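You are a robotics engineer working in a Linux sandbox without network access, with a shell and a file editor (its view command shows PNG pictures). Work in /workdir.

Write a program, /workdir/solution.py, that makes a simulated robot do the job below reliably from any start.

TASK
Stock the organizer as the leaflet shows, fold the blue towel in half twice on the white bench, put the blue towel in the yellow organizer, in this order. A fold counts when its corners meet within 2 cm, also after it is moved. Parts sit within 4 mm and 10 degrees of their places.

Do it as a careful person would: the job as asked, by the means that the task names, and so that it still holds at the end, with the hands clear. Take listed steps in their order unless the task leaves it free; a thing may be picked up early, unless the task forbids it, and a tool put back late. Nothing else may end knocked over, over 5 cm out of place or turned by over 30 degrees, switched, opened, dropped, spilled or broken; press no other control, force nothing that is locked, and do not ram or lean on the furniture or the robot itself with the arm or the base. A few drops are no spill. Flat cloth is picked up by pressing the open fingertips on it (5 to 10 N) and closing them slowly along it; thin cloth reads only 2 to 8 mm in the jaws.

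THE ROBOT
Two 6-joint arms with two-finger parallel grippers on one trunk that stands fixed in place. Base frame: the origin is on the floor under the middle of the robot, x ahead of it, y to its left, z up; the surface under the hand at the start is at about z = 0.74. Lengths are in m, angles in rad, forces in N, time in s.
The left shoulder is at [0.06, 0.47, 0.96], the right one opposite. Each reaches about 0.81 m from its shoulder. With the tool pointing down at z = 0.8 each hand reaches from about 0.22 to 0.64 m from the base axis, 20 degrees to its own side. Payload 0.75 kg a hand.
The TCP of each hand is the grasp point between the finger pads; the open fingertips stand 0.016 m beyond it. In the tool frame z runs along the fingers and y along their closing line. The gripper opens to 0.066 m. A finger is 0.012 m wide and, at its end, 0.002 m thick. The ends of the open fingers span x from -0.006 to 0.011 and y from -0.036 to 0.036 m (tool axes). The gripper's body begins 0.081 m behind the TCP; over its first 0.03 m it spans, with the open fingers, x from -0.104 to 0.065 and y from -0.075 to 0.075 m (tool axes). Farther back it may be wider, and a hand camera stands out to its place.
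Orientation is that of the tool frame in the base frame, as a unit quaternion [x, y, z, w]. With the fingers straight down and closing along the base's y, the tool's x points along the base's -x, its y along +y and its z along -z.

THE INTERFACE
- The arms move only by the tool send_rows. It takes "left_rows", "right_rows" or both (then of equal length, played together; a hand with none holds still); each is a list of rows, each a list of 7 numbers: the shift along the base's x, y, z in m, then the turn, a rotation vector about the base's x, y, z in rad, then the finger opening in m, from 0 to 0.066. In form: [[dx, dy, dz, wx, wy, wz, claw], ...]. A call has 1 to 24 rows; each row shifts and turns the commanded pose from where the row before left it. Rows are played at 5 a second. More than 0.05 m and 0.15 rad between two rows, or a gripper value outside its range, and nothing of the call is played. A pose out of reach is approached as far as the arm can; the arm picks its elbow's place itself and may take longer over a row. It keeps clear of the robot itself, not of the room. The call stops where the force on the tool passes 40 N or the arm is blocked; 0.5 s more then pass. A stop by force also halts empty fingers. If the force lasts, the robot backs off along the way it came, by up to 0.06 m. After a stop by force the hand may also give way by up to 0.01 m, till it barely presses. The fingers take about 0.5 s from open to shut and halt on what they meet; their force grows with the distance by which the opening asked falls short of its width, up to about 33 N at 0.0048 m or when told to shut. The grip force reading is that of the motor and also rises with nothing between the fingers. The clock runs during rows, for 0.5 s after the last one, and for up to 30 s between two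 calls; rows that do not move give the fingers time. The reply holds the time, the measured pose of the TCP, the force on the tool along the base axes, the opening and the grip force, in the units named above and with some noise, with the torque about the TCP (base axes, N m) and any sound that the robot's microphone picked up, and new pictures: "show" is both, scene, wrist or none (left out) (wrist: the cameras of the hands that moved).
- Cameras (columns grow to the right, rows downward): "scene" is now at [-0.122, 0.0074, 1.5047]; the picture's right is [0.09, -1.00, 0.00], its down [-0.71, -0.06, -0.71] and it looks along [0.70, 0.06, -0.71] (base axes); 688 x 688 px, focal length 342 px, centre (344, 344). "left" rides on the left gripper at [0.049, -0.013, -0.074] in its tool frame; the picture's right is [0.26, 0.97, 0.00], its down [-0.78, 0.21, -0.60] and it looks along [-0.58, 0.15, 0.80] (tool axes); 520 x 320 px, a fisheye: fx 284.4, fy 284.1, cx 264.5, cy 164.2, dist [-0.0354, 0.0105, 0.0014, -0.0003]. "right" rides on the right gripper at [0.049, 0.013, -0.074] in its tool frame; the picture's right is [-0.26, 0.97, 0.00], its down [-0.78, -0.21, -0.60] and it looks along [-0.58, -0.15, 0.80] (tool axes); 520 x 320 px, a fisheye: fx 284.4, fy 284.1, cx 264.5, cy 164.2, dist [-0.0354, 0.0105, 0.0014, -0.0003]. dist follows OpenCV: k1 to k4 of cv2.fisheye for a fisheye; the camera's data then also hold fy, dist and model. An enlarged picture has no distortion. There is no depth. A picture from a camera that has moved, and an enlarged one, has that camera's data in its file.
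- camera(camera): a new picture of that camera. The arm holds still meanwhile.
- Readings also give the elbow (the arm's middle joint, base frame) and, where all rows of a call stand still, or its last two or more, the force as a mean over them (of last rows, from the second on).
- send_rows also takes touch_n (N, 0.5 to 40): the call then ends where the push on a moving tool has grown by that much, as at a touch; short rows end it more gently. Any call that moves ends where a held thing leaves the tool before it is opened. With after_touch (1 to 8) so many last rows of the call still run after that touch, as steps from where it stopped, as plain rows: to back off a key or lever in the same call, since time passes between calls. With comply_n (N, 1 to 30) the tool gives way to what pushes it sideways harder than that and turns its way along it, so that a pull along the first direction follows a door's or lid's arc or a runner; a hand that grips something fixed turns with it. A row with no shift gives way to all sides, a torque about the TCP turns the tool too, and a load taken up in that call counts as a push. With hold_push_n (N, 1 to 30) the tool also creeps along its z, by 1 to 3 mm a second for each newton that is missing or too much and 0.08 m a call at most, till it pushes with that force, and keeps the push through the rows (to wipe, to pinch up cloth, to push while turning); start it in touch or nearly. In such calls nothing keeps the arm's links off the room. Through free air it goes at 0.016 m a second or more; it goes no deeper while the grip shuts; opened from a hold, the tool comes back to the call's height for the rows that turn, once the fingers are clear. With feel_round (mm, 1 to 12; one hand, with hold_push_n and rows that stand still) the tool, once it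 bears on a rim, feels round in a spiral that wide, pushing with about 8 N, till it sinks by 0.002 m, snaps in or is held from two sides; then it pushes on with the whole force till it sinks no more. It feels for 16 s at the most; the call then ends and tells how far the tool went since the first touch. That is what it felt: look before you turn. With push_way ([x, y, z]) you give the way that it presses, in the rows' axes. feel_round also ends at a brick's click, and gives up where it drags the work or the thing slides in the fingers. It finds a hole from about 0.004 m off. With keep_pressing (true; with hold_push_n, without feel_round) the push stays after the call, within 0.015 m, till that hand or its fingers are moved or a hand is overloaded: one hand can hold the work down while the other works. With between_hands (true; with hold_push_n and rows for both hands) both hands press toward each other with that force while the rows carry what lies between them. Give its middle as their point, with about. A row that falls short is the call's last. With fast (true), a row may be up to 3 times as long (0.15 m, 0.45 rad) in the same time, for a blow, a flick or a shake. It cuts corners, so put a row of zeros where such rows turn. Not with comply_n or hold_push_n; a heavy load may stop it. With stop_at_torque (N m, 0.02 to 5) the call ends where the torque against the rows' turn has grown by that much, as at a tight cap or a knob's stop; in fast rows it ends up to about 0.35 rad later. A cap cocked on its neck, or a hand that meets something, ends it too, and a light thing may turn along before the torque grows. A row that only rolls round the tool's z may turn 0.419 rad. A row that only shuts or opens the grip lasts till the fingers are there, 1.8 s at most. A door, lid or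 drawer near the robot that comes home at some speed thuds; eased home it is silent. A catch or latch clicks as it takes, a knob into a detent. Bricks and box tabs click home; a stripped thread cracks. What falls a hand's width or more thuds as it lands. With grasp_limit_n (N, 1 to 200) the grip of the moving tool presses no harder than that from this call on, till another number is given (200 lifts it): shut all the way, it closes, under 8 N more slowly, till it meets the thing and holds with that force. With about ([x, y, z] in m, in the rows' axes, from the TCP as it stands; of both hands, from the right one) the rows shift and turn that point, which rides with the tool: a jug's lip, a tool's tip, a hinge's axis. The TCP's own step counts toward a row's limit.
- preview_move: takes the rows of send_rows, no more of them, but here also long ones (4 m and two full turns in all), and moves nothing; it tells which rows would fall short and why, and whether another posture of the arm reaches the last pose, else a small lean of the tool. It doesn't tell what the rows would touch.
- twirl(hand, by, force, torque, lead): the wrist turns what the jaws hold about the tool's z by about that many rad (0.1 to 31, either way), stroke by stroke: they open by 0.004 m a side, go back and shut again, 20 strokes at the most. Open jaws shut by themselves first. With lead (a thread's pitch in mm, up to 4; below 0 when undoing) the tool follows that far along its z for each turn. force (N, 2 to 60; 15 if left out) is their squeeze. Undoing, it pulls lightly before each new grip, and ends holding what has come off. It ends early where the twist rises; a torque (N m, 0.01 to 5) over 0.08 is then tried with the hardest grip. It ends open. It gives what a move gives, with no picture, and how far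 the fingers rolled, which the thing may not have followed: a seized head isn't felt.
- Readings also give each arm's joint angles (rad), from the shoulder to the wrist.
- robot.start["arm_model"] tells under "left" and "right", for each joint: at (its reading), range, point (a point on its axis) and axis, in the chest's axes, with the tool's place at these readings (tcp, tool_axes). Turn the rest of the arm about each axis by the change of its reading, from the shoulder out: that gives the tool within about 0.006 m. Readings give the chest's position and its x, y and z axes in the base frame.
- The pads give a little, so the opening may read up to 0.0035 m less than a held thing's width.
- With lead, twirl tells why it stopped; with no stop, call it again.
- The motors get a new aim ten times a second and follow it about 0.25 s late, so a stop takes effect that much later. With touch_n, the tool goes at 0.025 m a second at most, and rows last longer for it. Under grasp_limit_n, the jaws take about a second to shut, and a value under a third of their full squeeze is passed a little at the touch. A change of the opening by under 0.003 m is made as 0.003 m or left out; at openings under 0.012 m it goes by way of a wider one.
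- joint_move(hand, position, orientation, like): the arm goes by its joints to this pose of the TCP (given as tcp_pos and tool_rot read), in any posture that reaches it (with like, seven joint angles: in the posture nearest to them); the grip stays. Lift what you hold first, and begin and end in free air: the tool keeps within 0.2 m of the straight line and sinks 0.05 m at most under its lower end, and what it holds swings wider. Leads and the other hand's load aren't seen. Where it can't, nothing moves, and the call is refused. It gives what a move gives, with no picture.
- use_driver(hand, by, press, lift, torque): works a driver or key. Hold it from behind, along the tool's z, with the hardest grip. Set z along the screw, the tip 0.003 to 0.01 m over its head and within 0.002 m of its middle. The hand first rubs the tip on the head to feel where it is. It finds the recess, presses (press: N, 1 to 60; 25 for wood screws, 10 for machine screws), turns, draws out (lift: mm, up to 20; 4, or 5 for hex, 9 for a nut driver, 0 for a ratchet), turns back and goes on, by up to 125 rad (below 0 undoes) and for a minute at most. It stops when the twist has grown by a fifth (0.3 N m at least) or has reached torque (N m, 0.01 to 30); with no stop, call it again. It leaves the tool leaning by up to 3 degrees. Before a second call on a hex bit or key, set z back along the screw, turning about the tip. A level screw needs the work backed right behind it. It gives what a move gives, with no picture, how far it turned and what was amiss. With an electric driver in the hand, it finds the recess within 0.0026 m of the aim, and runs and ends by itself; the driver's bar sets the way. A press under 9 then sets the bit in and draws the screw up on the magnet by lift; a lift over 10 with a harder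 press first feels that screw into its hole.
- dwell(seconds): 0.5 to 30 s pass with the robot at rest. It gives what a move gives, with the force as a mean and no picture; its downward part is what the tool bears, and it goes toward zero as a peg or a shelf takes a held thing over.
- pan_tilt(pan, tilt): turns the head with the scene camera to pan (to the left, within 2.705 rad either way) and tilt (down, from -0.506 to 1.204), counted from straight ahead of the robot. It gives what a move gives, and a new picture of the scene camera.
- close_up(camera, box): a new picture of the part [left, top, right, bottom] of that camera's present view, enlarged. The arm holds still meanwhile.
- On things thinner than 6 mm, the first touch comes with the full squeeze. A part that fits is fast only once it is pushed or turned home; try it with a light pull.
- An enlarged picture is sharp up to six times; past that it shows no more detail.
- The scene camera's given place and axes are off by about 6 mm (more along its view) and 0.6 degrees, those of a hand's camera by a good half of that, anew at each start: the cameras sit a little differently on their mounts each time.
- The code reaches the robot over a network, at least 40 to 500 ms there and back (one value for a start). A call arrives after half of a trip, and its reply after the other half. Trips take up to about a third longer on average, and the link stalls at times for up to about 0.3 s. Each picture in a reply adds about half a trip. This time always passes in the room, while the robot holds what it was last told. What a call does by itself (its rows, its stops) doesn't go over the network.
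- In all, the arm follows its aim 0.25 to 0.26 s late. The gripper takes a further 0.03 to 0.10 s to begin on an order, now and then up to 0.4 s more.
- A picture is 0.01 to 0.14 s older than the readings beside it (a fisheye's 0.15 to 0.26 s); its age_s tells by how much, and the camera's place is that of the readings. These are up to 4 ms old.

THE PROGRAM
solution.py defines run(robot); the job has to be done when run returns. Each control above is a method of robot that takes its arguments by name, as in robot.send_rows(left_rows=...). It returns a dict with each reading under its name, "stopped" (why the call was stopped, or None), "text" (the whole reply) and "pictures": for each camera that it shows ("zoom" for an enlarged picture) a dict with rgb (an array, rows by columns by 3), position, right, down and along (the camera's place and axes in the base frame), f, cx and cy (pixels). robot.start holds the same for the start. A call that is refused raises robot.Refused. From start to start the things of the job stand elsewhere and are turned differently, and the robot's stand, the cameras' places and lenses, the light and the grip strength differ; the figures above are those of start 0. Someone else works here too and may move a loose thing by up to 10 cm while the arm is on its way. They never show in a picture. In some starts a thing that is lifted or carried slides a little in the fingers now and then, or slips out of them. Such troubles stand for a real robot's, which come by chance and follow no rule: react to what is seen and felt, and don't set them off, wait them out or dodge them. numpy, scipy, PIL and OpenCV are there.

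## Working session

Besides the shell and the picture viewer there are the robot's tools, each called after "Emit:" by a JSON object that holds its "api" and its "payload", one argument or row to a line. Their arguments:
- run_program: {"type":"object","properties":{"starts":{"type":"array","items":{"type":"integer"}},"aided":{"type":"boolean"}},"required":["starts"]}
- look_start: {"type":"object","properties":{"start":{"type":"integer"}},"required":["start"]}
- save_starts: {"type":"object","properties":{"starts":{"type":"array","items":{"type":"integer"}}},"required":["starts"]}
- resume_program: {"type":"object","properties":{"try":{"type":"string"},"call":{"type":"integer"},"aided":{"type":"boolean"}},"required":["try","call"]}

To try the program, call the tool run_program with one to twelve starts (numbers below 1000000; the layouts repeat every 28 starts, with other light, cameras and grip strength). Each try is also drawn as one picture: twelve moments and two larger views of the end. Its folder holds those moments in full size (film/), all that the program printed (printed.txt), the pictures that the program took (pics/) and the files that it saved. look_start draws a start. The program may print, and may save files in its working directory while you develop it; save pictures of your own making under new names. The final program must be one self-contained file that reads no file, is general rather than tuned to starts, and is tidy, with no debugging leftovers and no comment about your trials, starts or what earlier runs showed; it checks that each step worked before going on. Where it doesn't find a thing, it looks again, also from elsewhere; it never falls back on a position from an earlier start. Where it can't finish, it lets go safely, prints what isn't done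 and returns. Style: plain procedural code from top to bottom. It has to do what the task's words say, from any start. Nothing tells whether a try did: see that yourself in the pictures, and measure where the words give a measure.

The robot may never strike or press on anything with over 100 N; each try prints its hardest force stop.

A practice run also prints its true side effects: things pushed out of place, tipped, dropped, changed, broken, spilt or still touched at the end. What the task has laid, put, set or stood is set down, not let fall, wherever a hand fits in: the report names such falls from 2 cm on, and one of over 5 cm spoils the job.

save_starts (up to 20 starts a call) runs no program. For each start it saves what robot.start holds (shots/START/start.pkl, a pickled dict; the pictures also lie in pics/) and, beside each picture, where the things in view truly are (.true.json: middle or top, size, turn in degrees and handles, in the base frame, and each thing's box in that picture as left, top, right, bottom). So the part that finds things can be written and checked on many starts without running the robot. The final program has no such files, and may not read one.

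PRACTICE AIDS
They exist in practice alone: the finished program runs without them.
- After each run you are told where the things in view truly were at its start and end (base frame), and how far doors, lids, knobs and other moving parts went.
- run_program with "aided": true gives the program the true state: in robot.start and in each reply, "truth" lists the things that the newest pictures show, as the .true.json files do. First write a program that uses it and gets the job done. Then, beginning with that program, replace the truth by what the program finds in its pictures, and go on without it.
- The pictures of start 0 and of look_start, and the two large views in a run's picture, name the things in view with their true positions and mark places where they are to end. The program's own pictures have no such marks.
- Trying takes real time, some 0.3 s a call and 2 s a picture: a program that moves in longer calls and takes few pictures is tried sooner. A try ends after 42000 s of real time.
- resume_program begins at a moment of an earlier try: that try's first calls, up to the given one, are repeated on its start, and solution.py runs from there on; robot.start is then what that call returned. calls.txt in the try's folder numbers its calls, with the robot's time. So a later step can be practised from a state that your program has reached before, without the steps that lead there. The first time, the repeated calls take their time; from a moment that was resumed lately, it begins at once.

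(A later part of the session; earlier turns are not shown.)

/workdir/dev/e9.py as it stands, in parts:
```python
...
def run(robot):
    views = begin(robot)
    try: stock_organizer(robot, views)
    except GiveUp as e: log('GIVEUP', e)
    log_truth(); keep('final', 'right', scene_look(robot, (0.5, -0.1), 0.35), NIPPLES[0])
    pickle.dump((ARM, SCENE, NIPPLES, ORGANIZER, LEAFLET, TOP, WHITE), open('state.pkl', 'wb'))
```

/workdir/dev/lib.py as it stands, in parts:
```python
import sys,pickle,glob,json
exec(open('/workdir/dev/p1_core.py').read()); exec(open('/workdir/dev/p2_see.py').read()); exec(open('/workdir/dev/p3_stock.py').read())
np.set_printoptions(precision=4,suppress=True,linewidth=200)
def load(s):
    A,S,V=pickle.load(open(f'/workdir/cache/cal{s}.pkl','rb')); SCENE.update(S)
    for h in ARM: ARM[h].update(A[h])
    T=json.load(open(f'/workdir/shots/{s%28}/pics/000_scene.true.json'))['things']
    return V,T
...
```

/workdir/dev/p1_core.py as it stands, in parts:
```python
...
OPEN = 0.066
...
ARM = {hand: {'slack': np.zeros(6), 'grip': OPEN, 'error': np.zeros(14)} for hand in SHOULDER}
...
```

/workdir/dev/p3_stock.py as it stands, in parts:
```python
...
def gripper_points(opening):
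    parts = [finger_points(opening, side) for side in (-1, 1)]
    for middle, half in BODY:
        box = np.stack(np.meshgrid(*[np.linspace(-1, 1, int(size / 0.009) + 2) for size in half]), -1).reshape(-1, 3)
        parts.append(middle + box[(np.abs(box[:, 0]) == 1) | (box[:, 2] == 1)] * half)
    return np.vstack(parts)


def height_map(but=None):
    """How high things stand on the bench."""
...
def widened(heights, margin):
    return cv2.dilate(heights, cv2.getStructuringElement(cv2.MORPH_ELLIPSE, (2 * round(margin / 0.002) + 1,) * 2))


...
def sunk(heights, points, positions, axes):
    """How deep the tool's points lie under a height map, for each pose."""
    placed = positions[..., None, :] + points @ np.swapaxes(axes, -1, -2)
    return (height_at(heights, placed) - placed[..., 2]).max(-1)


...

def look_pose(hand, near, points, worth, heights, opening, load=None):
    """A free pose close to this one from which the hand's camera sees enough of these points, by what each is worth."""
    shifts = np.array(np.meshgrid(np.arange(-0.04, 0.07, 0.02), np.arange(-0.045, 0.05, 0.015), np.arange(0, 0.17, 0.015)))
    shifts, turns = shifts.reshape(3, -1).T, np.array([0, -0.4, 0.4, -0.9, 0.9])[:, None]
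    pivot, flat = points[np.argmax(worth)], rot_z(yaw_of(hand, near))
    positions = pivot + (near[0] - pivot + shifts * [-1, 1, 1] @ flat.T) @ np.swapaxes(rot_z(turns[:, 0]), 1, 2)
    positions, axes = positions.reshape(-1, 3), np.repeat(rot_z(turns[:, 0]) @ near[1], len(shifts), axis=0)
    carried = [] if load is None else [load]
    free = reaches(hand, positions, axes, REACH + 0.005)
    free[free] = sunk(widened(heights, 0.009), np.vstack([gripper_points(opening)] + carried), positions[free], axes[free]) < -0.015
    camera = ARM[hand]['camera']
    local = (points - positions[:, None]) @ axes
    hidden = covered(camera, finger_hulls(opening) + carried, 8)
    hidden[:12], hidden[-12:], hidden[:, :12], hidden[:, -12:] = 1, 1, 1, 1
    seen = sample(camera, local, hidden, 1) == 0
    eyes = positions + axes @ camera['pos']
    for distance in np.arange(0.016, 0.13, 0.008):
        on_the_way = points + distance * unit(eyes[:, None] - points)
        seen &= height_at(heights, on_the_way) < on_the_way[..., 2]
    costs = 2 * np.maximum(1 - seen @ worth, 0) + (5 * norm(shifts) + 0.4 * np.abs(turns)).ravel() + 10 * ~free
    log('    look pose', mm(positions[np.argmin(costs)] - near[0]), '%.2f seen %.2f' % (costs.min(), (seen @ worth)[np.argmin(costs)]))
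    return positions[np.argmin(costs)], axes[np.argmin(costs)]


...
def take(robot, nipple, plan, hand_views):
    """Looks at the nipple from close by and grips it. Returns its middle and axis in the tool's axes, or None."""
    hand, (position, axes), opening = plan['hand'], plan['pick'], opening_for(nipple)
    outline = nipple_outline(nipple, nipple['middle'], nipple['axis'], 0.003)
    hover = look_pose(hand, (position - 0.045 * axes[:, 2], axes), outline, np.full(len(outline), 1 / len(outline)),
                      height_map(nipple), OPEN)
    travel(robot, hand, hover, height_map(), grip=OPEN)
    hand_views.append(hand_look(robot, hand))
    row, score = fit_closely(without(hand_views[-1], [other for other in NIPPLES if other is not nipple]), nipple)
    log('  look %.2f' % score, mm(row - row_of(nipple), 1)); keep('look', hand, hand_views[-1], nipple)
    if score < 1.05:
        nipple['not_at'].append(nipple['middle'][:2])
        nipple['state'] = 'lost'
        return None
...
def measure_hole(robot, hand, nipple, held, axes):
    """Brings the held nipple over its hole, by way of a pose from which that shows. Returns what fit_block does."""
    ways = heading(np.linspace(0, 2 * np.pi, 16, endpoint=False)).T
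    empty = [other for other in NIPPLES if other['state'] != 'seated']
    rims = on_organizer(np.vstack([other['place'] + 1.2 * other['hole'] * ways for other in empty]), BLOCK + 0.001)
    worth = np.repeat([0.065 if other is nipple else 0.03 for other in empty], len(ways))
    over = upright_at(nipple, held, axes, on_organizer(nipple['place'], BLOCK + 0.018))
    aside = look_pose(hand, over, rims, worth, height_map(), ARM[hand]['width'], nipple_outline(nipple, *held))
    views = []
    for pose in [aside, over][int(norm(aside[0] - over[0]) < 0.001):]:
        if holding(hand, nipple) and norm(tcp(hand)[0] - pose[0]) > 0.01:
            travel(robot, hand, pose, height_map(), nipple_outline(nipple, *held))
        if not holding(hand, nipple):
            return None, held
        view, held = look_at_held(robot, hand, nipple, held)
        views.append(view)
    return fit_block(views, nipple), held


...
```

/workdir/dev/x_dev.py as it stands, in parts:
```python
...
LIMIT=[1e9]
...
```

```bash
cd /workdir; python3 - <<'E'
def sub(fn, old, new, cnt=1):
    s=open(fn).read(); assert s.count(old)>=1,(fn,old[:60]); open(fn,'w').write(s.replace(old,new,cnt))
p3='dev/p3_stock.py'
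sub(p3,"def look_pose(hand, near, points, worth, heights, opening, load=None):","def look_pose(hand, near, nipple, points, worth, opening, load=None):")
sub(p3,"free[free] = sunk(widened(heights, 0.009), np.vstack([gripper_points(opening)] + carried), positions[free], axes[free]) < -0.015\n    camera = ARM[hand]['camera']","bulk = np.vstack([gripper_points(opening)] + carried)\n    free[free] = sunk(widened(height_map(), 0.009), bulk, positions[free], axes[free]) < -0.015\n    camera, heights = ARM[hand]['camera'], height_map(nipple)")
sub(p3,"axes), outline, np.full(len(outline), 1 / len(outline)),\n                      height_map(nipple), OPEN)","axes), nipple, outline, np.full(len(outline), 1 / len(outline)), OPEN)")
sub(p3,"look_pose(hand, over, rims, worth, height_map(), ARM","look_pose(hand, over, nipple, rims, worth, ARM")
E
which gcc cc g++ clang tcc as ld rustc go node; python3 -c "import numba" ; cat dev/p4_towel.py dev/x_fold.py; python3 -c "
import json;print([t for t in json.load(open('/workdir/shots/0/pics/000_scene.true.json'))['things'] if 'nipple' not in t['name']])"
```

```text
# ---------------------------------------------------------------- seeing the towel

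TOWEL = np.array([0.33, 0.295])
CLOTH = BENCH + 0.002
ROOM = {}


def is_blue(rgb):
    colour = cv2.GaussianBlur(rgb.astype(np.float32), (0, 0), 0.7)
    return (colour[..., 2] > 1.25 * colour[..., 0] + 4) & (colour[..., 2] > 1.05 * colour[..., 1])


def survey_room(organizer):
    """Finds the bench's near and left edges."""
    grid = level_grid((0.55, 0.55), 0.42, 0.004)
    colour = sample(SCENE['bench'][0], grid).astype(np.float32) + 1
    grey = colour.mean(2)
    pale = (np.ptp(colour, axis=2) < 0.33 * colour.max(2)) & (grey > 20)
    white = pale & (grey > 0.72 * np.percentile(grey[pale], 70)) | is_blue(colour)
    seen = grey > 1
    rows = white[:, 30:110].sum(1) > 0.5 * seen[:, 30:110].sum(1)
    columns = white[70:150].sum(0) > 0.5 * seen[70:150].sum(0)
    ROOM['near'] = grid[np.flatnonzero(~rows[:90]).max(initial=0) + 1, 0, 0]
    ROOM['left'] = grid[0, 80 + np.flatnonzero(~columns[80:]).min(initial=len(columns) - 81), 1]
    ROOM['organizer'] = organizer
    ROOM['right'] = organizer['middle'][1] + np.abs(rot_z(organizer['yaw'])[1, :2]) @ [0.165, 0.128]


def room_at(points):
    """How far points are inside the free part of the bench."""
    x, y = points[..., 0], points[..., 1]
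    leaflet = np.maximum(y - ROOM['right'] - 0.05, 0.62 - x)
    return np.min([x - ROOM['near'], ROOM['left'] - y, organizer_gap(points), leaflet], axis=0)


def towel_outline(camera):
    """The outline of the towel on the bench, counterclockwise in steps of 2 mm."""
    grid = level_grid((0.55, 0.42), 0.48, 0.001, CLOTH)
    blue = cv2.morphologyEx(is_blue(sample(camera, grid)).astype(np.uint8), cv2.MORPH_CLOSE, np.ones((3, 3)))
    contours = cv2.findContours(blue, cv2.RETR_EXTERNAL, cv2.CHAIN_APPROX_NONE)[0]
    contour = max(contours, key=cv2.contourArea, default=None)
    if contour is None or cv2.contourArea(contour) < 4000:
        return None
    points = grid[contour[:, 0, 1], contour[:, 0, 0], :2]
    points = (np.roll(points, 1, 0) + points + np.roll(points, -1, 0)) / 3
    if area_of(points) < 0:
        points = points[::-1]
    along = np.r_[0, np.cumsum(norm(np.diff(points, axis=0)))]
    return np.column_stack([np.interp(np.arange(0, along[-1], 0.002), along, points[:, k]) for k in (0, 1)])


def cross(a, b):
    return a[..., 0] * b[..., 1] - a[..., 1] * b[..., 0]


def area_of(outline):
    return cross(outline, np.roll(outline, -1, 0)).sum() / 2


def centre_of(outline):
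    ahead = np.roll(outline, -1, 0)
    return cross(outline, ahead) @ (outline + ahead) / (6 * area_of(outline))


def outline_corners(outline):
    """The points of the outline that can be taken between the fingers, with how much each is like a true corner."""
    ahead, behind = np.roll(outline, -14, 0) - outline, np.roll(outline, 14, 0) - outline
    angles = np.arctan2(cross(ahead, behind), (ahead * behind).sum(1)) % (2 * np.pi)
    found = []
    for index in np.argsort(angles):
        if angles[index] > 2.45:
            break
        if any(norm(outline[index] - other['point']) < 0.04 for other in found):
            continue
        straight = []
        for way in (1, -1):
            side = outline[(index + way * np.arange(2, 160)) % len(outline)]
            lengths = [n for n in range(8, 158, 6) if np.abs(cross(side[:n] - side[0], unit(side[n] - side[0]))).max() < 0.004]
            straight.append(0.002 * max(lengths, default=4))
        square = np.exp(-((angles[index] - np.pi / 2) / 0.6) ** 2)
        found.append({'point': outline[index], 'inward': unit(unit(ahead[index]) + unit(behind[index])),
                      'angle': angles[index], 'straight': straight,
                      'quality': square * (0.4 + 0.3 * sum(min(length / 0.15, 1) for length in straight))})
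    return found


def look_at_towel(robot):
    """Takes the hand out of the way and returns the scene camera's view and the towel's outline."""
    position, axes = tcp('left')
    move_through(robot, 'left', [(at(position, max(position[2], 0.86)), axes), parked('left')], 0.048)
    middle = at(ROOM.get('towel', (0.52, 0.4)), CLOTH)
    for half in (0.25, 0.36, 0.5):
        camera = scene_zoom(robot, middle, half)
        outline = towel_outline(camera)
        if outline is not None:
            middle = at(centre_of(outline), CLOTH)
            pixels = project(camera, np.column_stack([outline, np.full(len(outline), CLOTH)]))
            if pixels.min() > 4 and (pixels.max(0) < np.subtract(camera['rgb'].shape[1::-1], 5)).all():
                ROOM['towel'] = middle[:2]
                return camera, outline
    raise GiveUp('the towel is not to be seen')


# ---------------------------------------------------------------- handling cloth

def tips_at(point, yaw, lean=0.0):
    """The left hand's pose with its fingertips level and at a point, leaning as little as its reach allows."""
    outward = np.sign(heading(yaw) @ (point - SHOULDER['left'])[:2])
    for tilt in lean + outward * np.arange(0, 0.72, 0.03):
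        axes = tool(yaw, tilt)
        position = point - axes @ [0.0025 + 0.006 * np.clip(tilt / 0.1, -1, 1), 0, TIP]
        if reaches('left', position - 0.008 * UP, axes):
            return position, axes
    return None


def within_reach(points, yaws):
    """A quick form of tips_at for many points."""
    out = points - SHOULDER['left'][:2]
    along = np.abs(out[..., 0] * np.cos(yaws) + out[..., 1] * np.sin(yaws))
    across = np.sqrt(np.maximum(norm(out) ** 2 - along ** 2, 0))
    return (np.hypot(np.maximum(along - 0.125, 0), across) < REACH - 0.015) & (norm(out) > 0.2)


def easy_yaw(point, yaw):
    """Of the two yaws with the same closing line, the one nearer to the arm's own bearing."""
    outward = bearing(point[:2] - SHOULDER['left'][:2])
    return outward + wrap(2 * (yaw - outward)) / 2


def pinch(robot, point, yaw, opening=OPEN, force=7):
    """Presses the open fingertips down round a point and closes them. Tells whether they hold cloth."""
    creep = 0.004 * unit(point - SHOULDER['left'][:2])
    pose = tips_at(at(point - creep, CLOTH), yaw)
    if pose is None:
        return False
    position, axes = pose
    move_through(robot, 'left', [(at(position, 0.84), axes)], 0.048, grip=opening)
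    near = (position + 0.008 * UP, axes)
    follow(robot, {'left': line('left', tcp('left'), near, 0.03) + line('left', near, (position - 0.004 * UP, axes), 0.006)})
    hold_still(robot, 'left', [opening] * 3 + list(np.linspace(opening, 0, 6)[1:]) + [0], hold_push_n=force)
    ARM['left']['slack'][1] = 1
    move(robot, 'left', position + 0.012 * UP, axes, 0.008)
    return ARM['left']['width'] > 0.0008


def let_go(robot, opening=0.03):
    hold_still(robot, 'left', [opening])


def trail(hitch, body, way, lengths):
    """A flat thing is dragged by a point, its middle lying at body from there. Returns its turn and its travel."""
    arm = 1.2 * norm(body)
    before = wrap(bearing(-body) - way)
    after = 2 * np.arctan(np.tan(before / 2) * np.exp(-lengths / arm))
    travel = lengths + arm * np.log(np.cos(before / 2) ** 2 / np.cos(after / 2) ** 2)
    return after - before, travel


def possible_drags(hull, centre, corner):
    """For each drag by this corner that the room allows: its end, the towel's turn and the towel's travel."""
    point, lengths, drags = corner['point'], np.arange(0.04, 0.42, 0.03), []
    grasp = point + 0.024 * corner['inward']
    yaw = easy_yaw(grasp, bearing(corner['inward']))
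    if not within_reach(grasp, yaw) or organizer_gap(grasp) < 0.05 or room_at(grasp) < 0.015:
        return drags
    least = min(room_at(hull).min() - 0.01, 0.0)
    for way in bearing(point - centre) + np.radians(np.arange(-90, 91, 15)):
        turns, travels = trail(grasp, centre - grasp, way, lengths)
        ends = grasp + lengths[:, None] * heading(way)
        c, s = np.cos(turns)[:, None], np.sin(turns)[:, None]
        x, y = (hull - grasp).T
        hulls = ends[:, None] + np.stack([c * x - s * y, s * x + c * y], -1)
        fine = (room_at(hulls).min(1) > least - 0.02) & (room_at(ends) > 0.035) & within_reach(ends, yaw + turns)
        fine &= organizer_gap(ends) > 0.075
        for k in range(np.argmin(np.r_[fine, False])):
            drags.append({'grasp': grasp, 'yaw': yaw, 'end': ends[k], 'turn': turns[k], 'travel': travels[k], 'way': way,
                          'hull': hulls[k], 'body': centre - grasp})
    return drags


def carried(drag, points):
    return drag['end'] + (points - drag['grasp']) @ rot_z(drag['turn'])[:2, :2].T


def plan_drag(outline, history):
    """The drag that pulls out the most cloth, also counting the best one that it leaves room for."""
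    hull = cv2.convexHull(outline.astype(np.float32))[:, 0]
    hull = cv2.approxPolyDP(hull, 0.006, True)[:, 0].astype(float)
    centre, corners = centre_of(outline), outline_corners(outline)
    for corner in corners:
        out = unit(corner['point'] - centre)
        corner['short'] = max(norm(TOWEL) - np.ptp(hull @ out), 0)
        stale = sum(weight * max(out @ way, 0) ** 4 for way, weight in history)
        corner['worth'] = corner['quality'] / (1 + 3 * stale)

    def gain(corner, drag):
        return corner['worth'] * min(drag['travel'], 1.6 * corner['short'] + 0.02, 0.28) * (1 - 0.25 * abs(drag['turn']))

    best = (0, None)
    for corner in corners:
        drags = sorted(possible_drags(hull, centre, corner), key=lambda drag: -gain(corner, drag))
        for drag in drags[:12] + drags[12::6]:
            later = [0]
            for other in corners:
                if other is not corner and other['worth'] > 0.3 * max(c['worth'] for c in corners):
                    moved = dict(other, point=carried(drag, other['point']), inward=rot_z(drag['turn'])[:2, :2] @ other['inward'])
                    later += [gain(other, d) for d in possible_drags(drag['hull'], carried(drag, centre), moved)]
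            score = gain(corner, drag) + 0.6 * max(later) + 0.1 * min(room_at(drag['hull']).min(), 0)
            if score > best[0]:
                best = (score, drag)
    return best[1]


def drag_towel(robot, drag):
    if not pinch(robot, drag['grasp'], drag['yaw']):
        let_go(robot)
        return False
    length, path = norm(drag['end'] - drag['grasp']), []
    for gone in np.linspace(0, length, int(length / 0.025) + 2)[1:]:
        turn = trail(drag['grasp'], drag['body'], drag['way'], gone)[0]
        height = CLOTH + min(0.012, 0.004 + 0.2 * (length - gone))
        path.append(tips_at(at(drag['grasp'] + gone * heading(drag['way']), height), drag['yaw'] + turn))
    follow(robot, {'left': [pose for pose in path if pose is not None]})
    let_go(robot)
    ROOM['towel'] = carried(drag, drag['grasp'] + drag['body'])
    return True

def tips():
    p, a = tcp('left'); return p + a @ [0.0025, 0, TIP]
def variant():
    q = json.load(open('/workdir/dev/queue.json')); v = q.pop(0)
    if '/tmp/mock' not in os.getcwd(): json.dump(q, open('/workdir/dev/queue.json', 'w'))
    log('VARIANT', v); return v
def resumed(robot):
    note(robot.start); A, S, V = pickle.load(open('/workdir/cache/cal%d.pkl' % start_no(), 'rb')); SCENE.update(S)
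    for h in ARM: ARM[h]['error'] = A[h]['error']; ARM[h]['fingers'] = A[h]['fingers']
    TRUTH.update({k: v for k, v in pickle.load(open('/workdir/cache/truth%d.pkl' % start_no(), 'rb')).items() if k not in TRUTH})
    note(robot.dwell(seconds=0.5)); survey_room(truth_box())
def nearest_corner(outline, p):
    return min(outline_corners(outline), key=lambda c: norm(c['point'] - p[:2]))
OFFS = []
def tc(): return corners() + (at(np.median(OFFS, 0), 0) if OFFS else 0)
def learn_offset(outline):
    for p in corners():
        c = nearest_corner(outline, p)
        if p[2] < 0.7425 and abs(c['angle'] - 1.57) < 0.25 and norm(c['point'] - p[:2]) < 0.018: OFFS.append(c['point'] - 0.002 * c['inward'] - p[:2])
def mm(v, d=0): return ((np.asarray(v) * 1e3).round(d) if d else (np.asarray(v) * 1e3).round().astype(int)).ravel().tolist()
def best_way(point, bis, spread=0.8):
    def cost(w):
        p = tips_at(at(point, CLOTH), easy_yaw(point, bearing(w) + np.pi / 2))
        return 9 if p is None else np.arccos(-p[1][2, 2]) + 0.3 * np.arccos(min(1, w @ bis))
    return min([rot_z(a * spread)[:2, :2] @ bis for a in (0, 0.4, -0.4, 0.7, -0.7, 1, -1)], key=cost)
def nip(robot, inner, way, opening=0.04, force=7, yaw=None, z=CLOTH):
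    """inner finger on inner; way = from the outer to the inner finger. Returns yaw."""
    yaw = easy_yaw(inner, bearing(way) + np.pi / 2) if yaw is None else yaw
    pose = tips_at(at(inner - opening / 2 * way, z), yaw)
    if pose is None: log('  unreachable'); return None
    position, axes = pose
    move_through(robot, 'left', [(at(position, 0.83), axes), (position + 0.04 * UP, axes)], 0.048, grip=opening, show='wrist')
    move(robot, 'left', position + 0.010 * UP, axes, 0.02)
    err = at(tcp('left')[0] - position, 0)
    follow(robot, {'left': line('left', tcp('left'), (position - 0.004 * UP - 0.5 * err, axes), 0.007)})
    hold_still(robot, 'left', [opening] * 2 + [0.66 * opening, 0.33 * opening, 0], hold_push_n=force)
    p, a = tcp('left'); ARM['left']['slack'][1] = 1
    move(robot, 'left', at(p, position[2] + 0.012), axes, 0.008, grip=0, show='wrist')
    k = np.argmin(norm(tc() - tips())); log('   nip w', ARM['left']['width'], 'corner', k, mm(tc()[k] - tips()), 'err', mm(err), 'tilt %.2f' % np.arccos(-axes[2, 2]))
    if ARM['left']['width'] > 0.0008: return yaw
    let_go(robot); move(robot, 'left', at(p, 0.81), axes)
def lead_cloth(robot, points, yaw0, yaw1, step=0.025, **o):
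    pts = np.vstack([tips(), points]); s = np.r_[0, np.cumsum(norm(np.diff(pts, axis=0)))]
    path = [tips_at(np.array([np.interp(t * s[-1], s, pts[:, k]) for k in range(3)]), yaw0 + t * (yaw1 - yaw0)) for t in np.linspace(0, 1, int(max(s[-1] / step, abs(yaw1 - yaw0) / 0.13)) + 2)[1:]]
    if any(p is None for p in path): log('   path out of reach', sum(p is None for p in path), len(path))
    path = [p for p in path if p is not None]
    if path: follow(robot, {'left': path}, **o)
def release(robot, opening=0.02, **o):
    hold_still(robot, 'left', [opening]); p, a = tcp('left'); move(robot, 'left', p + 0.04 * UP, a, 0.02, **o)
def fit_rect(outline, anchors=()):
    best = (-9e9,)
    for ang in np.radians(np.arange(0, 180, 1.5)):
        R = rot_z(ang)[:2, :2]; L = outline[::3] @ R; lo, hi = L.min(0), L.max(0)
        for x0 in (lo[0] + 0.002, hi[0] - 0.002 - TOWEL[0]):
            for y0 in (lo[1] + 0.002, hi[1] - 0.002 - TOWEL[1]):
                mid = np.array([x0, y0]) + TOWEL / 2; d = (np.abs(L - mid) - TOWEL / 2).max(1)
                box = (mid + TOWEL / 2 * [[-1, -1], [1, -1], [1, 1], [-1, 1]]) @ R.T
                sc = np.exp(-(d / 0.008) ** 2).sum() - (d > 0.012).sum() - sum(400 * min(norm(box - a).min(), 0.08) for a in anchors)
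                if sc > best[0]: best = (sc, box)
    return best[1]
[{'name': 'yellow organizer', 'centre': [0.462, 0.026, 0.755], 'size': [0.256, 0.33, 0.03], 'yaw': -81.0, 'tilt': 0, 'foot_top_z': [0.74, 0.77], 'box': [310, 339, 415, 445]}, {'name': 'blue towel', 'centre': [0.475, 0.37, 0.755], 'corners': [[0.405, 0.427, 0.752], [0.422, 0.272, 0.741], [0.533, 0.271, 0.741], [0.585, 0.468, 0.741]], 'top_z': 0.798, 'own_corners': [[0.439, 0.372, 0.741], [0.402, 0.289, 0.764], [0.508, 0.244, 0.741], [0.585, 0.468, 0.741]], 'lies_open': 0.36, 'box': [203, 344, 284, 403]}, {'name': 'white bench', 'top': [0.595, 0.215, 0.74], 'size': [1.28, 0.68], 'yaw': -90.0}, {'name': 'yellow organizer', 'top': [0.516, 0.034, 0.744], 'size': [0.246, 0.212], 'yaw': -81.0}]which: no gcc in (/usr/local/sbin:/usr/local/bin:/usr/sbin:/usr/bin:/sbin:/bin)
which: no cc in (/usr/local/sbin:/usr/local/bin:/usr/sbin:/usr/bin:/sbin:/bin)
which: no g++ in (/usr/local/sbin:/usr/local/bin:/usr/sbin:/usr/bin:/sbin:/bin)
which: no clang in (/usr/local/sbin:/usr/local/bin:/usr/sbin:/usr/bin:/sbin:/bin)
which: no tcc in (/usr/local/sbin:/usr/local/bin:/usr/sbin:/usr/bin:/sbin:/bin)
which: no as in (/usr/local/sbin:/usr/local/bin:/usr/sbin:/usr/bin:/sbin:/bin)
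which: no ld in (/usr/local/sbin:/usr/local/bin:/usr/sbin:/usr/bin:/sbin:/bin)
which: no rustc in (/usr/local/sbin:/usr/local/bin:/usr/sbin:/usr/bin:/sbin:/bin)
which: no go in (/usr/local/sbin:/usr/local/bin:/usr/sbin:/usr/bin:/sbin:/bin)
which: no node in (/usr/local/sbin:/usr/local/bin:/usr/sbin:/usr/bin:/sbin:/bin)
Traceback (most recent call last):
  File "<string>", line 1, in <module>
    import numba
ModuleNotFoundError: No module named 'numba'
```

```bash
cd /workdir; python3 - <<'E'
import cv2,numpy as np
ims=[cv2.resize(cv2.imread(f'shots/{s}/pics/000_scene.png')[100:620,0:420],None,fx=0.6,fy=0.6,interpolation=cv2.INTER_AREA) for s in (0,1,2,3,4,5,6,7,9,12,17,23)]
cv2.imwrite('view/a.png',np.vstack([np.hstack(ims[:6]),np.hstack(ims[6:])]))
E
```

```text
(no output)
```

View /workdir/view/a.png

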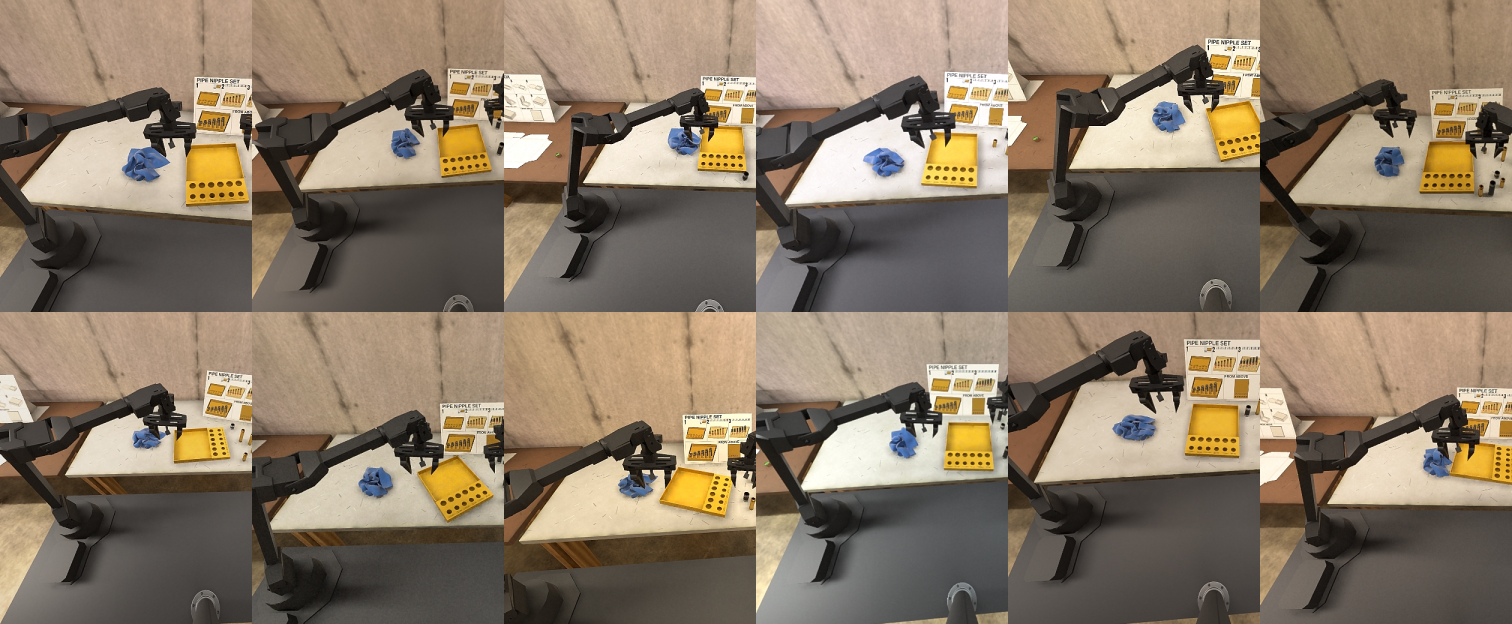

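```bash
cd /workdir; cat dev/e5.py dev/tops.py; ls runs | grep "^01[2-8]" | tr '\n' ' '; python3 dev/tops.py 013 200
```

```text
def untuck(robot, outline, goal, mode):
    k = np.argmin(norm(outline - goal)); p = outline[k]; w = norm(p - goal)
    t = unit(outline[(k + 12) % len(outline)] - outline[k - 12]); way = np.array([-t[1], t[0]])
    h = np.clip(w + 0.04, 0.08, 0.16); a, b = [(0.5, 0.5), (0.8, 1.0), (0.3, 0.9)][mode]
    log('  untuck', mm(p), 'w', mm(w), 'mode', mode); way2 = best_way(p, way, 0.5)
    yaw = nip(robot, p + 0.032 * way, way2, OPEN)
    if yaw is None: return
    g = tips()[:2]
    lead_cloth(robot, [at(g + a * h * way, CLOTH + h)], yaw, yaw, show='both'); log('   up', mm(tc()))
    lead_cloth(robot, [at(g + b * h * way, CLOTH + 0.015)], yaw, yaw); release(robot, 0.04)
def pull(robot, p, bis, goal, out, extra):
    way = best_way(p, bis); yaw = nip(robot, p + 0.019 * bis, way)
    if yaw is None: return
    g = tips()[:2]; e = goal + extra * out; d = norm(goal - g); h = 0.012 + 0.5 * d * (d > 0.03)
    y1 = yaw + wrap(2 * (bearing(best_way(e, -out)) - bearing(way))) / 2
    lead_cloth(robot, [at(0.6 * g + 0.4 * goal, CLOTH + h), at(goal, CLOTH + 0.012 + 0.15 * d), at(e, CLOTH + 0.006)], yaw, y1); release(robot)
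def flatten(robot, s):
    history = []
    for it in range(11):
        cam, outline = look_at_towel(robot); learn_offset(outline); A = area_of(outline) / TOWEL.prod(); T = tc()
        seen = on_level(cam['pos'], unit(T - cam['pos']), CLOTH)[:, :2]
        near = [nearest_corner(outline, p) for p in seen]; free = [norm(c['point'] - p) < 0.014 and c['angle'] < 2.1 for c, p in zip(near, seen)]
        if A < 0.58 or sum(free) < 2:
            d = plan_drag(outline, history); snap(cam, 'drag', [] if d is None else [(d['grasp'], d['end'])])
            if d is None: return False
            ok = drag_towel(robot, d); M = rot_z(d['turn'] if ok else 0)[:2, :2]
            history = [(M @ w, 0.55 * k) for w, k in history] + [(M @ unit(-d['body']), 1.0)]; continue
        box = fit_rect(outline, T[free, :2]); mid = box.mean(0)
        box = min([np.roll(box[::w], r, 0) for r in range(4) for w in (1, -1)], key=lambda b: (norm(b - T[:, :2]) * (0.3 + np.array(free))).sum())
        gap = norm(box - T[:, :2]); log('area %.2f' % A, 'free', np.array(free) * 1, 'gap', mm(gap), 'room', mm(room_at(box)))
        if all(free) and gap.max() < 0.014 and A > 0.955: snap(cam, 'flat'); return True
        hidden = [k for k in range(4) if not free[k] and T[k, 2] < 0.7425 and cv2.pointPolygonTest(outline.astype(np.float32), tuple(map(float, T[k, :2])), True) > 0.006]
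        loose = [k for k in range(4) if k not in hidden and gap[k] > 0.035]
        if hidden and not loose:
            k = max(hidden, key=lambda k: gap[k]); snap(cam, 'untuck', [(box[k], mid)]); untuck(robot, outline, box[k], s % 3)
        else:
            k = max([k for k in range(4) if k not in hidden], key=lambda k: gap[k] + 0.05 * norm(T[k, :2] - mid) * 0)
            out = unit(box[k] - mid); extra = 0.04
            while extra > 0 and (room_at(box[k] + extra * out) < 0.02 or norm(box[k] + extra * out - SHOULDER['left'][:2]) > 0.68): extra -= 0.01
            snap(cam, 'pull', [(T[k, :2], box[k] + extra * out)])
            pull(robot, T[k, :2], near[k]['inward'] if free[k] else unit(T[:, :2].mean(0) - T[k, :2]), box[k], out, extra)
    cam, outline = look_at_towel(robot); snap(cam, 'end'); return False
def hem_dirs(j, other):
    T = tc()[:, :2]; ex = unit(T[other] - T[j]); ey = np.array([-ex[1], ex[0]])
    return ex, ey * np.sign(ey @ (np.array(TRUTH['blue towel']['centre'][:2]) - T[j]))
def lay(robot, k, j, other, bis, first, slope, peel, opening=0.04):
    T = tc(); way = best_way(T[k, :2], bis)
    for t in range(2):
        yaw = nip(robot, tc()[k, :2] + (0.018 + 0.003 * t) * bis, way, opening)
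        if yaw is not None: break
    else: return
    ex, u = hem_dirs(j, other); g = tips()[:2]; L = norm(tc()[j, :2] - g)
    y1 = yaw + wrap(bearing(best_way(tc()[j, :2], unit(ex + u))) - bearing(-way if first else way)); out = bearing(tc()[j, :2] - SHOULDER['left'][:2])
    if abs(y1 - out) > 2.6: y1 -= np.sign(y1 - out) * np.pi
    h = 0.46 * L if first else peel
    if first: lead_cloth(robot, [at(g + 0.5 * (tc()[j, :2] - g), CLOTH + h)], yaw, (yaw + y1) / 2, show='both'); yaw = (yaw + y1) / 2
    else: lead_cloth(robot, [at(g + 0.5 * h * u, CLOTH + h)], yaw, yaw, show='both')
    log('    top', mm(tc()))
    for z in ([0.9 * h, 0.6 * h, 0.3 * h, 0.007] if first else [h, 0.5 * h, 0.007]):
        ex, u = hem_dirs(j, other)
        lead_cloth(robot, [at(tc()[j, :2] + slope * (z - 0.007) * u + 0.002 * (ex + u), CLOTH + z)], yaw, y1, show='both' if z > 0.05 else 'wrist'); yaw = y1
        log('    z', mm(z), mm(tc()))
    release(robot, show='wrist')
def fold(robot, s):
    T = tc()[:, :2]; opts = []
    for a in range(4):
        for w in (1, -1):
            A, B, C, D = [(a + w * i) % 4 for i in range(4)]; u = unit(T[D] - T[A]); S = SHOULDER['left'][:2]
            later = np.array([T[D] + 0.06 * u, T[C] - 0.03 * u, (T[A] + T[D]) / 2 + 0.04 * unit(T[A] - T[B])])
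            cost = sum(3 * max(norm(p - S) - 0.58, 0) for p in (T[A], later[0], later[1])) + 3 * np.maximum(0.02 - room_at(later), 0).sum() + 0.5 * norm(T[D] - T[A])
            opts.append((cost, A, B, C, D))
    cost, A, B, C, D = min(opts); log('FOLD', cost, A, B, C, D); slope = [0.3, 0.6][s % 2]
    lay(robot, A, D, C, unit(unit(T[B] - T[A]) + unit(T[D] - T[A])), True, slope, 0)
    for it in range(5):
        cam, outline = look_at_towel(robot); T = tc(); gaps = norm(T[[A, B]] - T[[D, C]]); log('GAPS', mm(gaps)); snap(cam, 'g%d,%d' % tuple(mm(gaps)))
        if gaps.max() < 0.013 or it == 4: break
        k, j, o, m = (A, D, C, B) if gaps[0] > gaps[1] else (B, C, D, A)
        ex = unit(T[m, :2] - T[k, :2]); u = hem_dirs(j, o)[1]; ey = np.array([-ex[1], ex[0]]); ey *= np.sign(ey @ u)
        lay(robot, k, j, o, unit(ex + ey), False, slope, np.clip(0.04 + gaps.max() * 0.8, 0.05, 0.12), 0.032)
    if gaps.max() > 0.022: return
    T = tc()[:, :2]; S = SHOULDER['left'][:2]
    if norm(T[D] - S) > norm(T[C] - S): A, B, C, D = B, A, D, C
    ex, u = hem_dirs(D, C); bis = unit(ex + u); p = (T[A] + T[D]) / 2; way = best_way(p, bis)
    yaw = nip(robot, p + 0.026 * bis, way, 0.056)
    if yaw is None: return
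    g = tips()[:2]; L = norm(T[C] - g); y1 = yaw + wrap(bearing(best_way(T[C], unit(u - ex))) - bearing(-way)); out = bearing(T[C] - S)
    if abs(y1 - out) > 2.6: y1 -= np.sign(y1 - out) * np.pi
    lead_cloth(robot, [at((g + T[C]) / 2, CLOTH + 0.46 * L)], yaw, (yaw + y1) / 2, show='both'); yaw = (yaw + y1) / 2; log('    top', mm(tc()))
    for z in (0.12, 0.08, 0.04, 0.012):
        e = tc()[[B, C], :2].mean(0); back = unit(np.array(TRUTH['blue towel']['centre'][:2]) - e); back = unit(rot_z(0.42 * np.sign(cross(u, -ex)))[:2, :2] @ back)
        lead_cloth(robot, [at(e + slope * (z - 0.012) * back + 0.006 * unit(u - ex), CLOTH + z)], yaw, y1, show='wrist'); yaw = y1; log('    z', mm(z), mm(tc()))
    release(robot, show='wrist'); cam, outline = look_at_towel(robot); T = tc(); gap = norm(T[:, None] - T[None]).max(); log('ALL', mm(gap)); snap(cam, 'all%d' % mm(gap)[0])
def run(robot):
    cached_calibrate(robot); s = start_no(); survey_room(truth_box())
    if flatten(robot, s) or '/tmp/mock' in os.getcwd(): fold(robot, s)
import sys,glob,cv2,numpy as np
# tops.py run size [maxcols] [pattern]
run,size=sys.argv[1],int(sys.argv[2]); mc=int(sys.argv[3]) if len(sys.argv)>3 else 99; pat=sys.argv[4] if len(sys.argv)>4 else 'top*.png'
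rows=[]
for d in sorted(glob.glob(f'runs/{run}*')):
    ims=[cv2.resize(cv2.imread(f),(size,size),interpolation=cv2.INTER_AREA) for f in sorted(glob.glob(d+'/'+pat))]
    rows+=[ims[i:i+mc] for i in range(0,len(ims),mc)]
n=max(map(len,rows))
cv2.imwrite('view/a.png',np.vstack([np.hstack(r+[r[0]*0]*(n-len(r))) for r in rows]))
012_start0 012_start1 012_start2 012_start3 012_start7 013_start0 013_start1 013_start2 013_start3 013_start6 013_start7 014_start6 015_start6 016_start6 017_start6 018_start0 018_start1 018_start2 018_start3 018_start4 018_start6 018_start7 018_start8 
```

View /workdir/view/a.png

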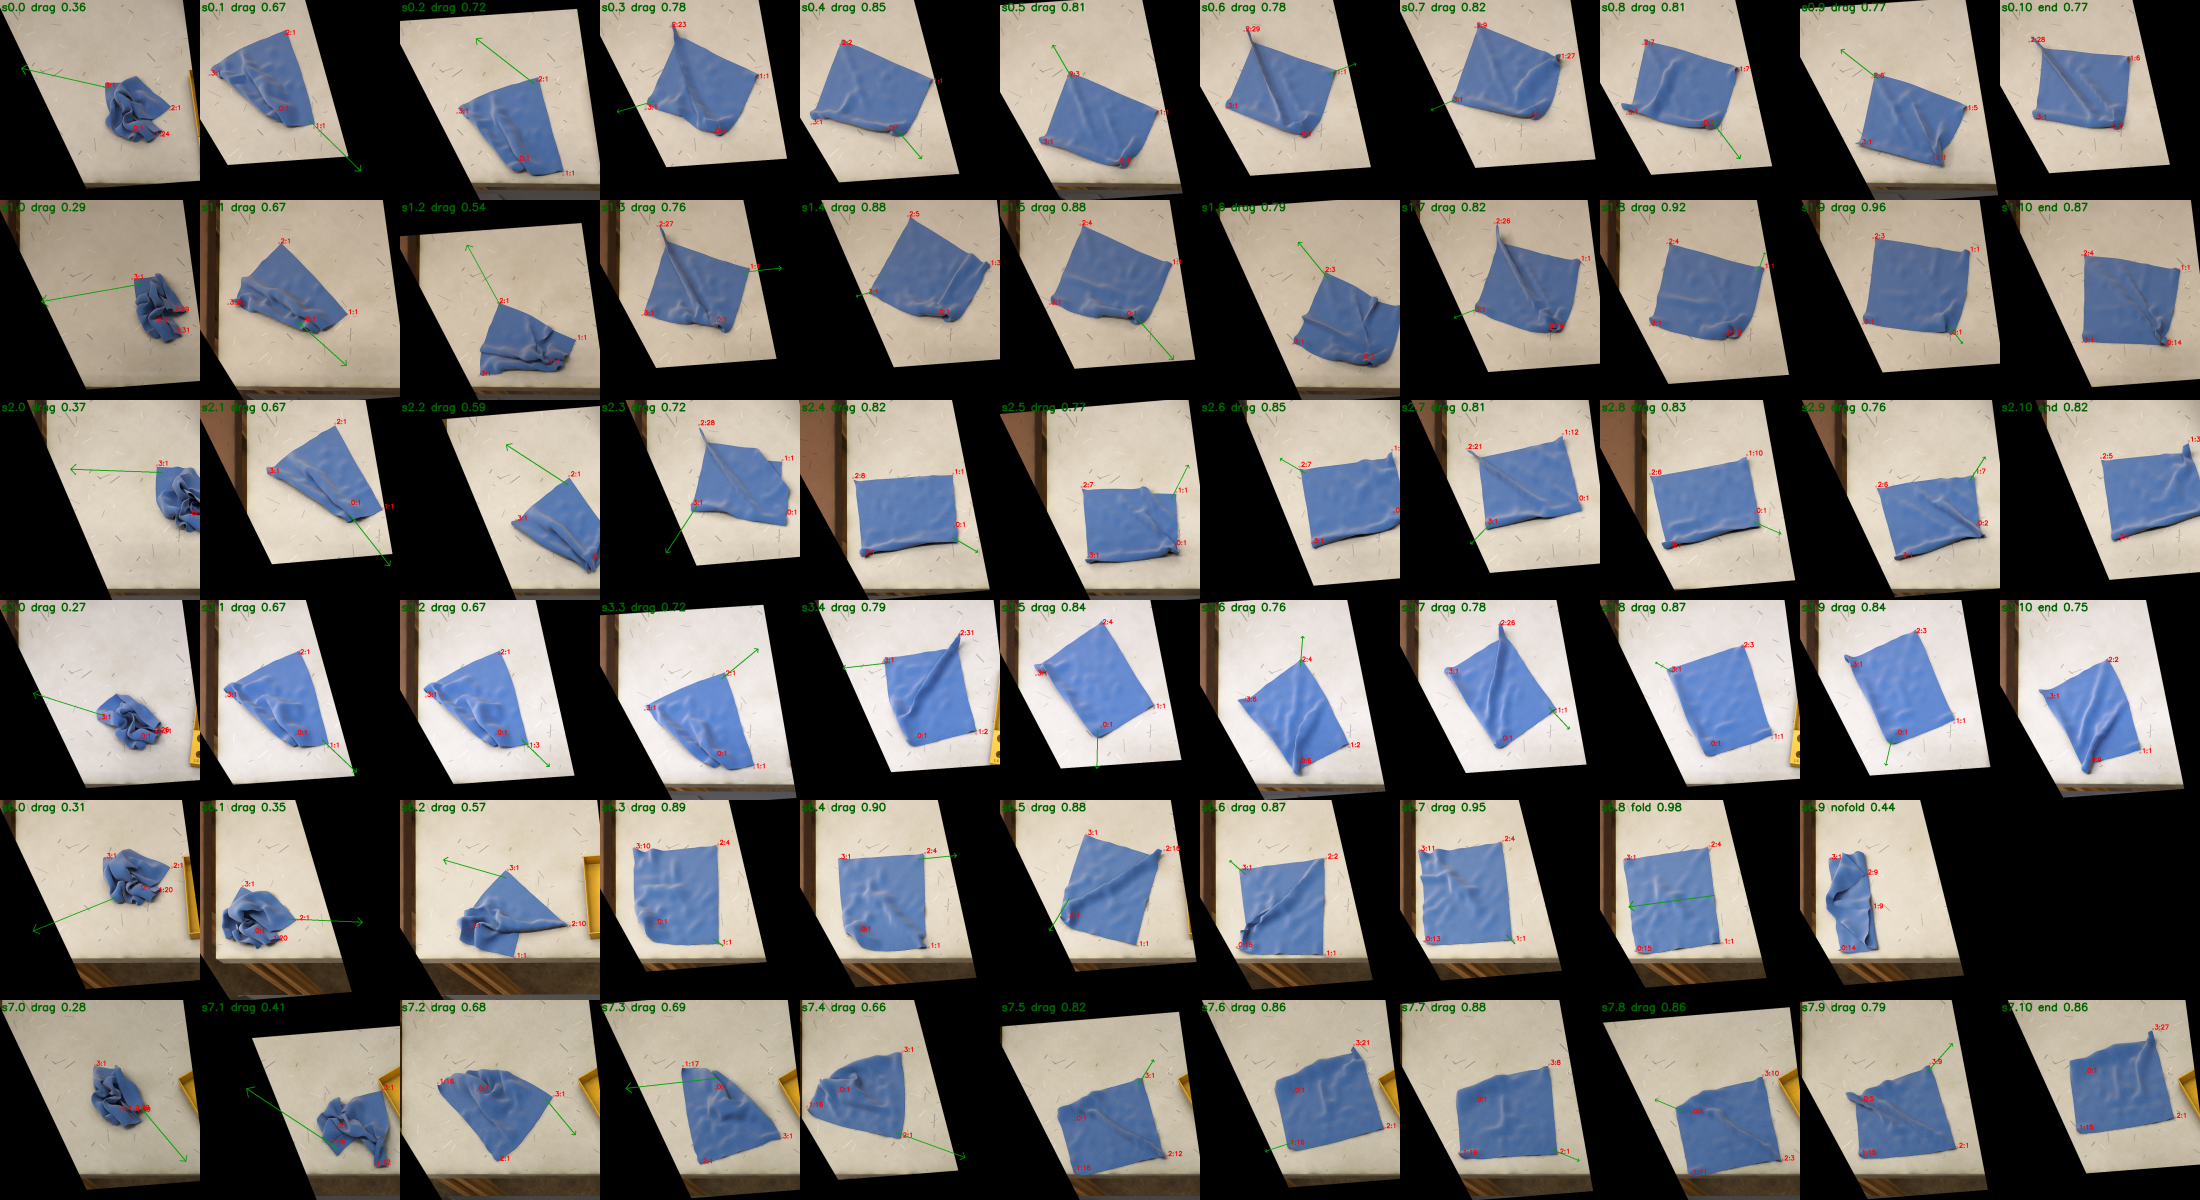

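```bash
cd /workdir; python3 dev/tops.py 018 180 12
```

```text
(no output)
```

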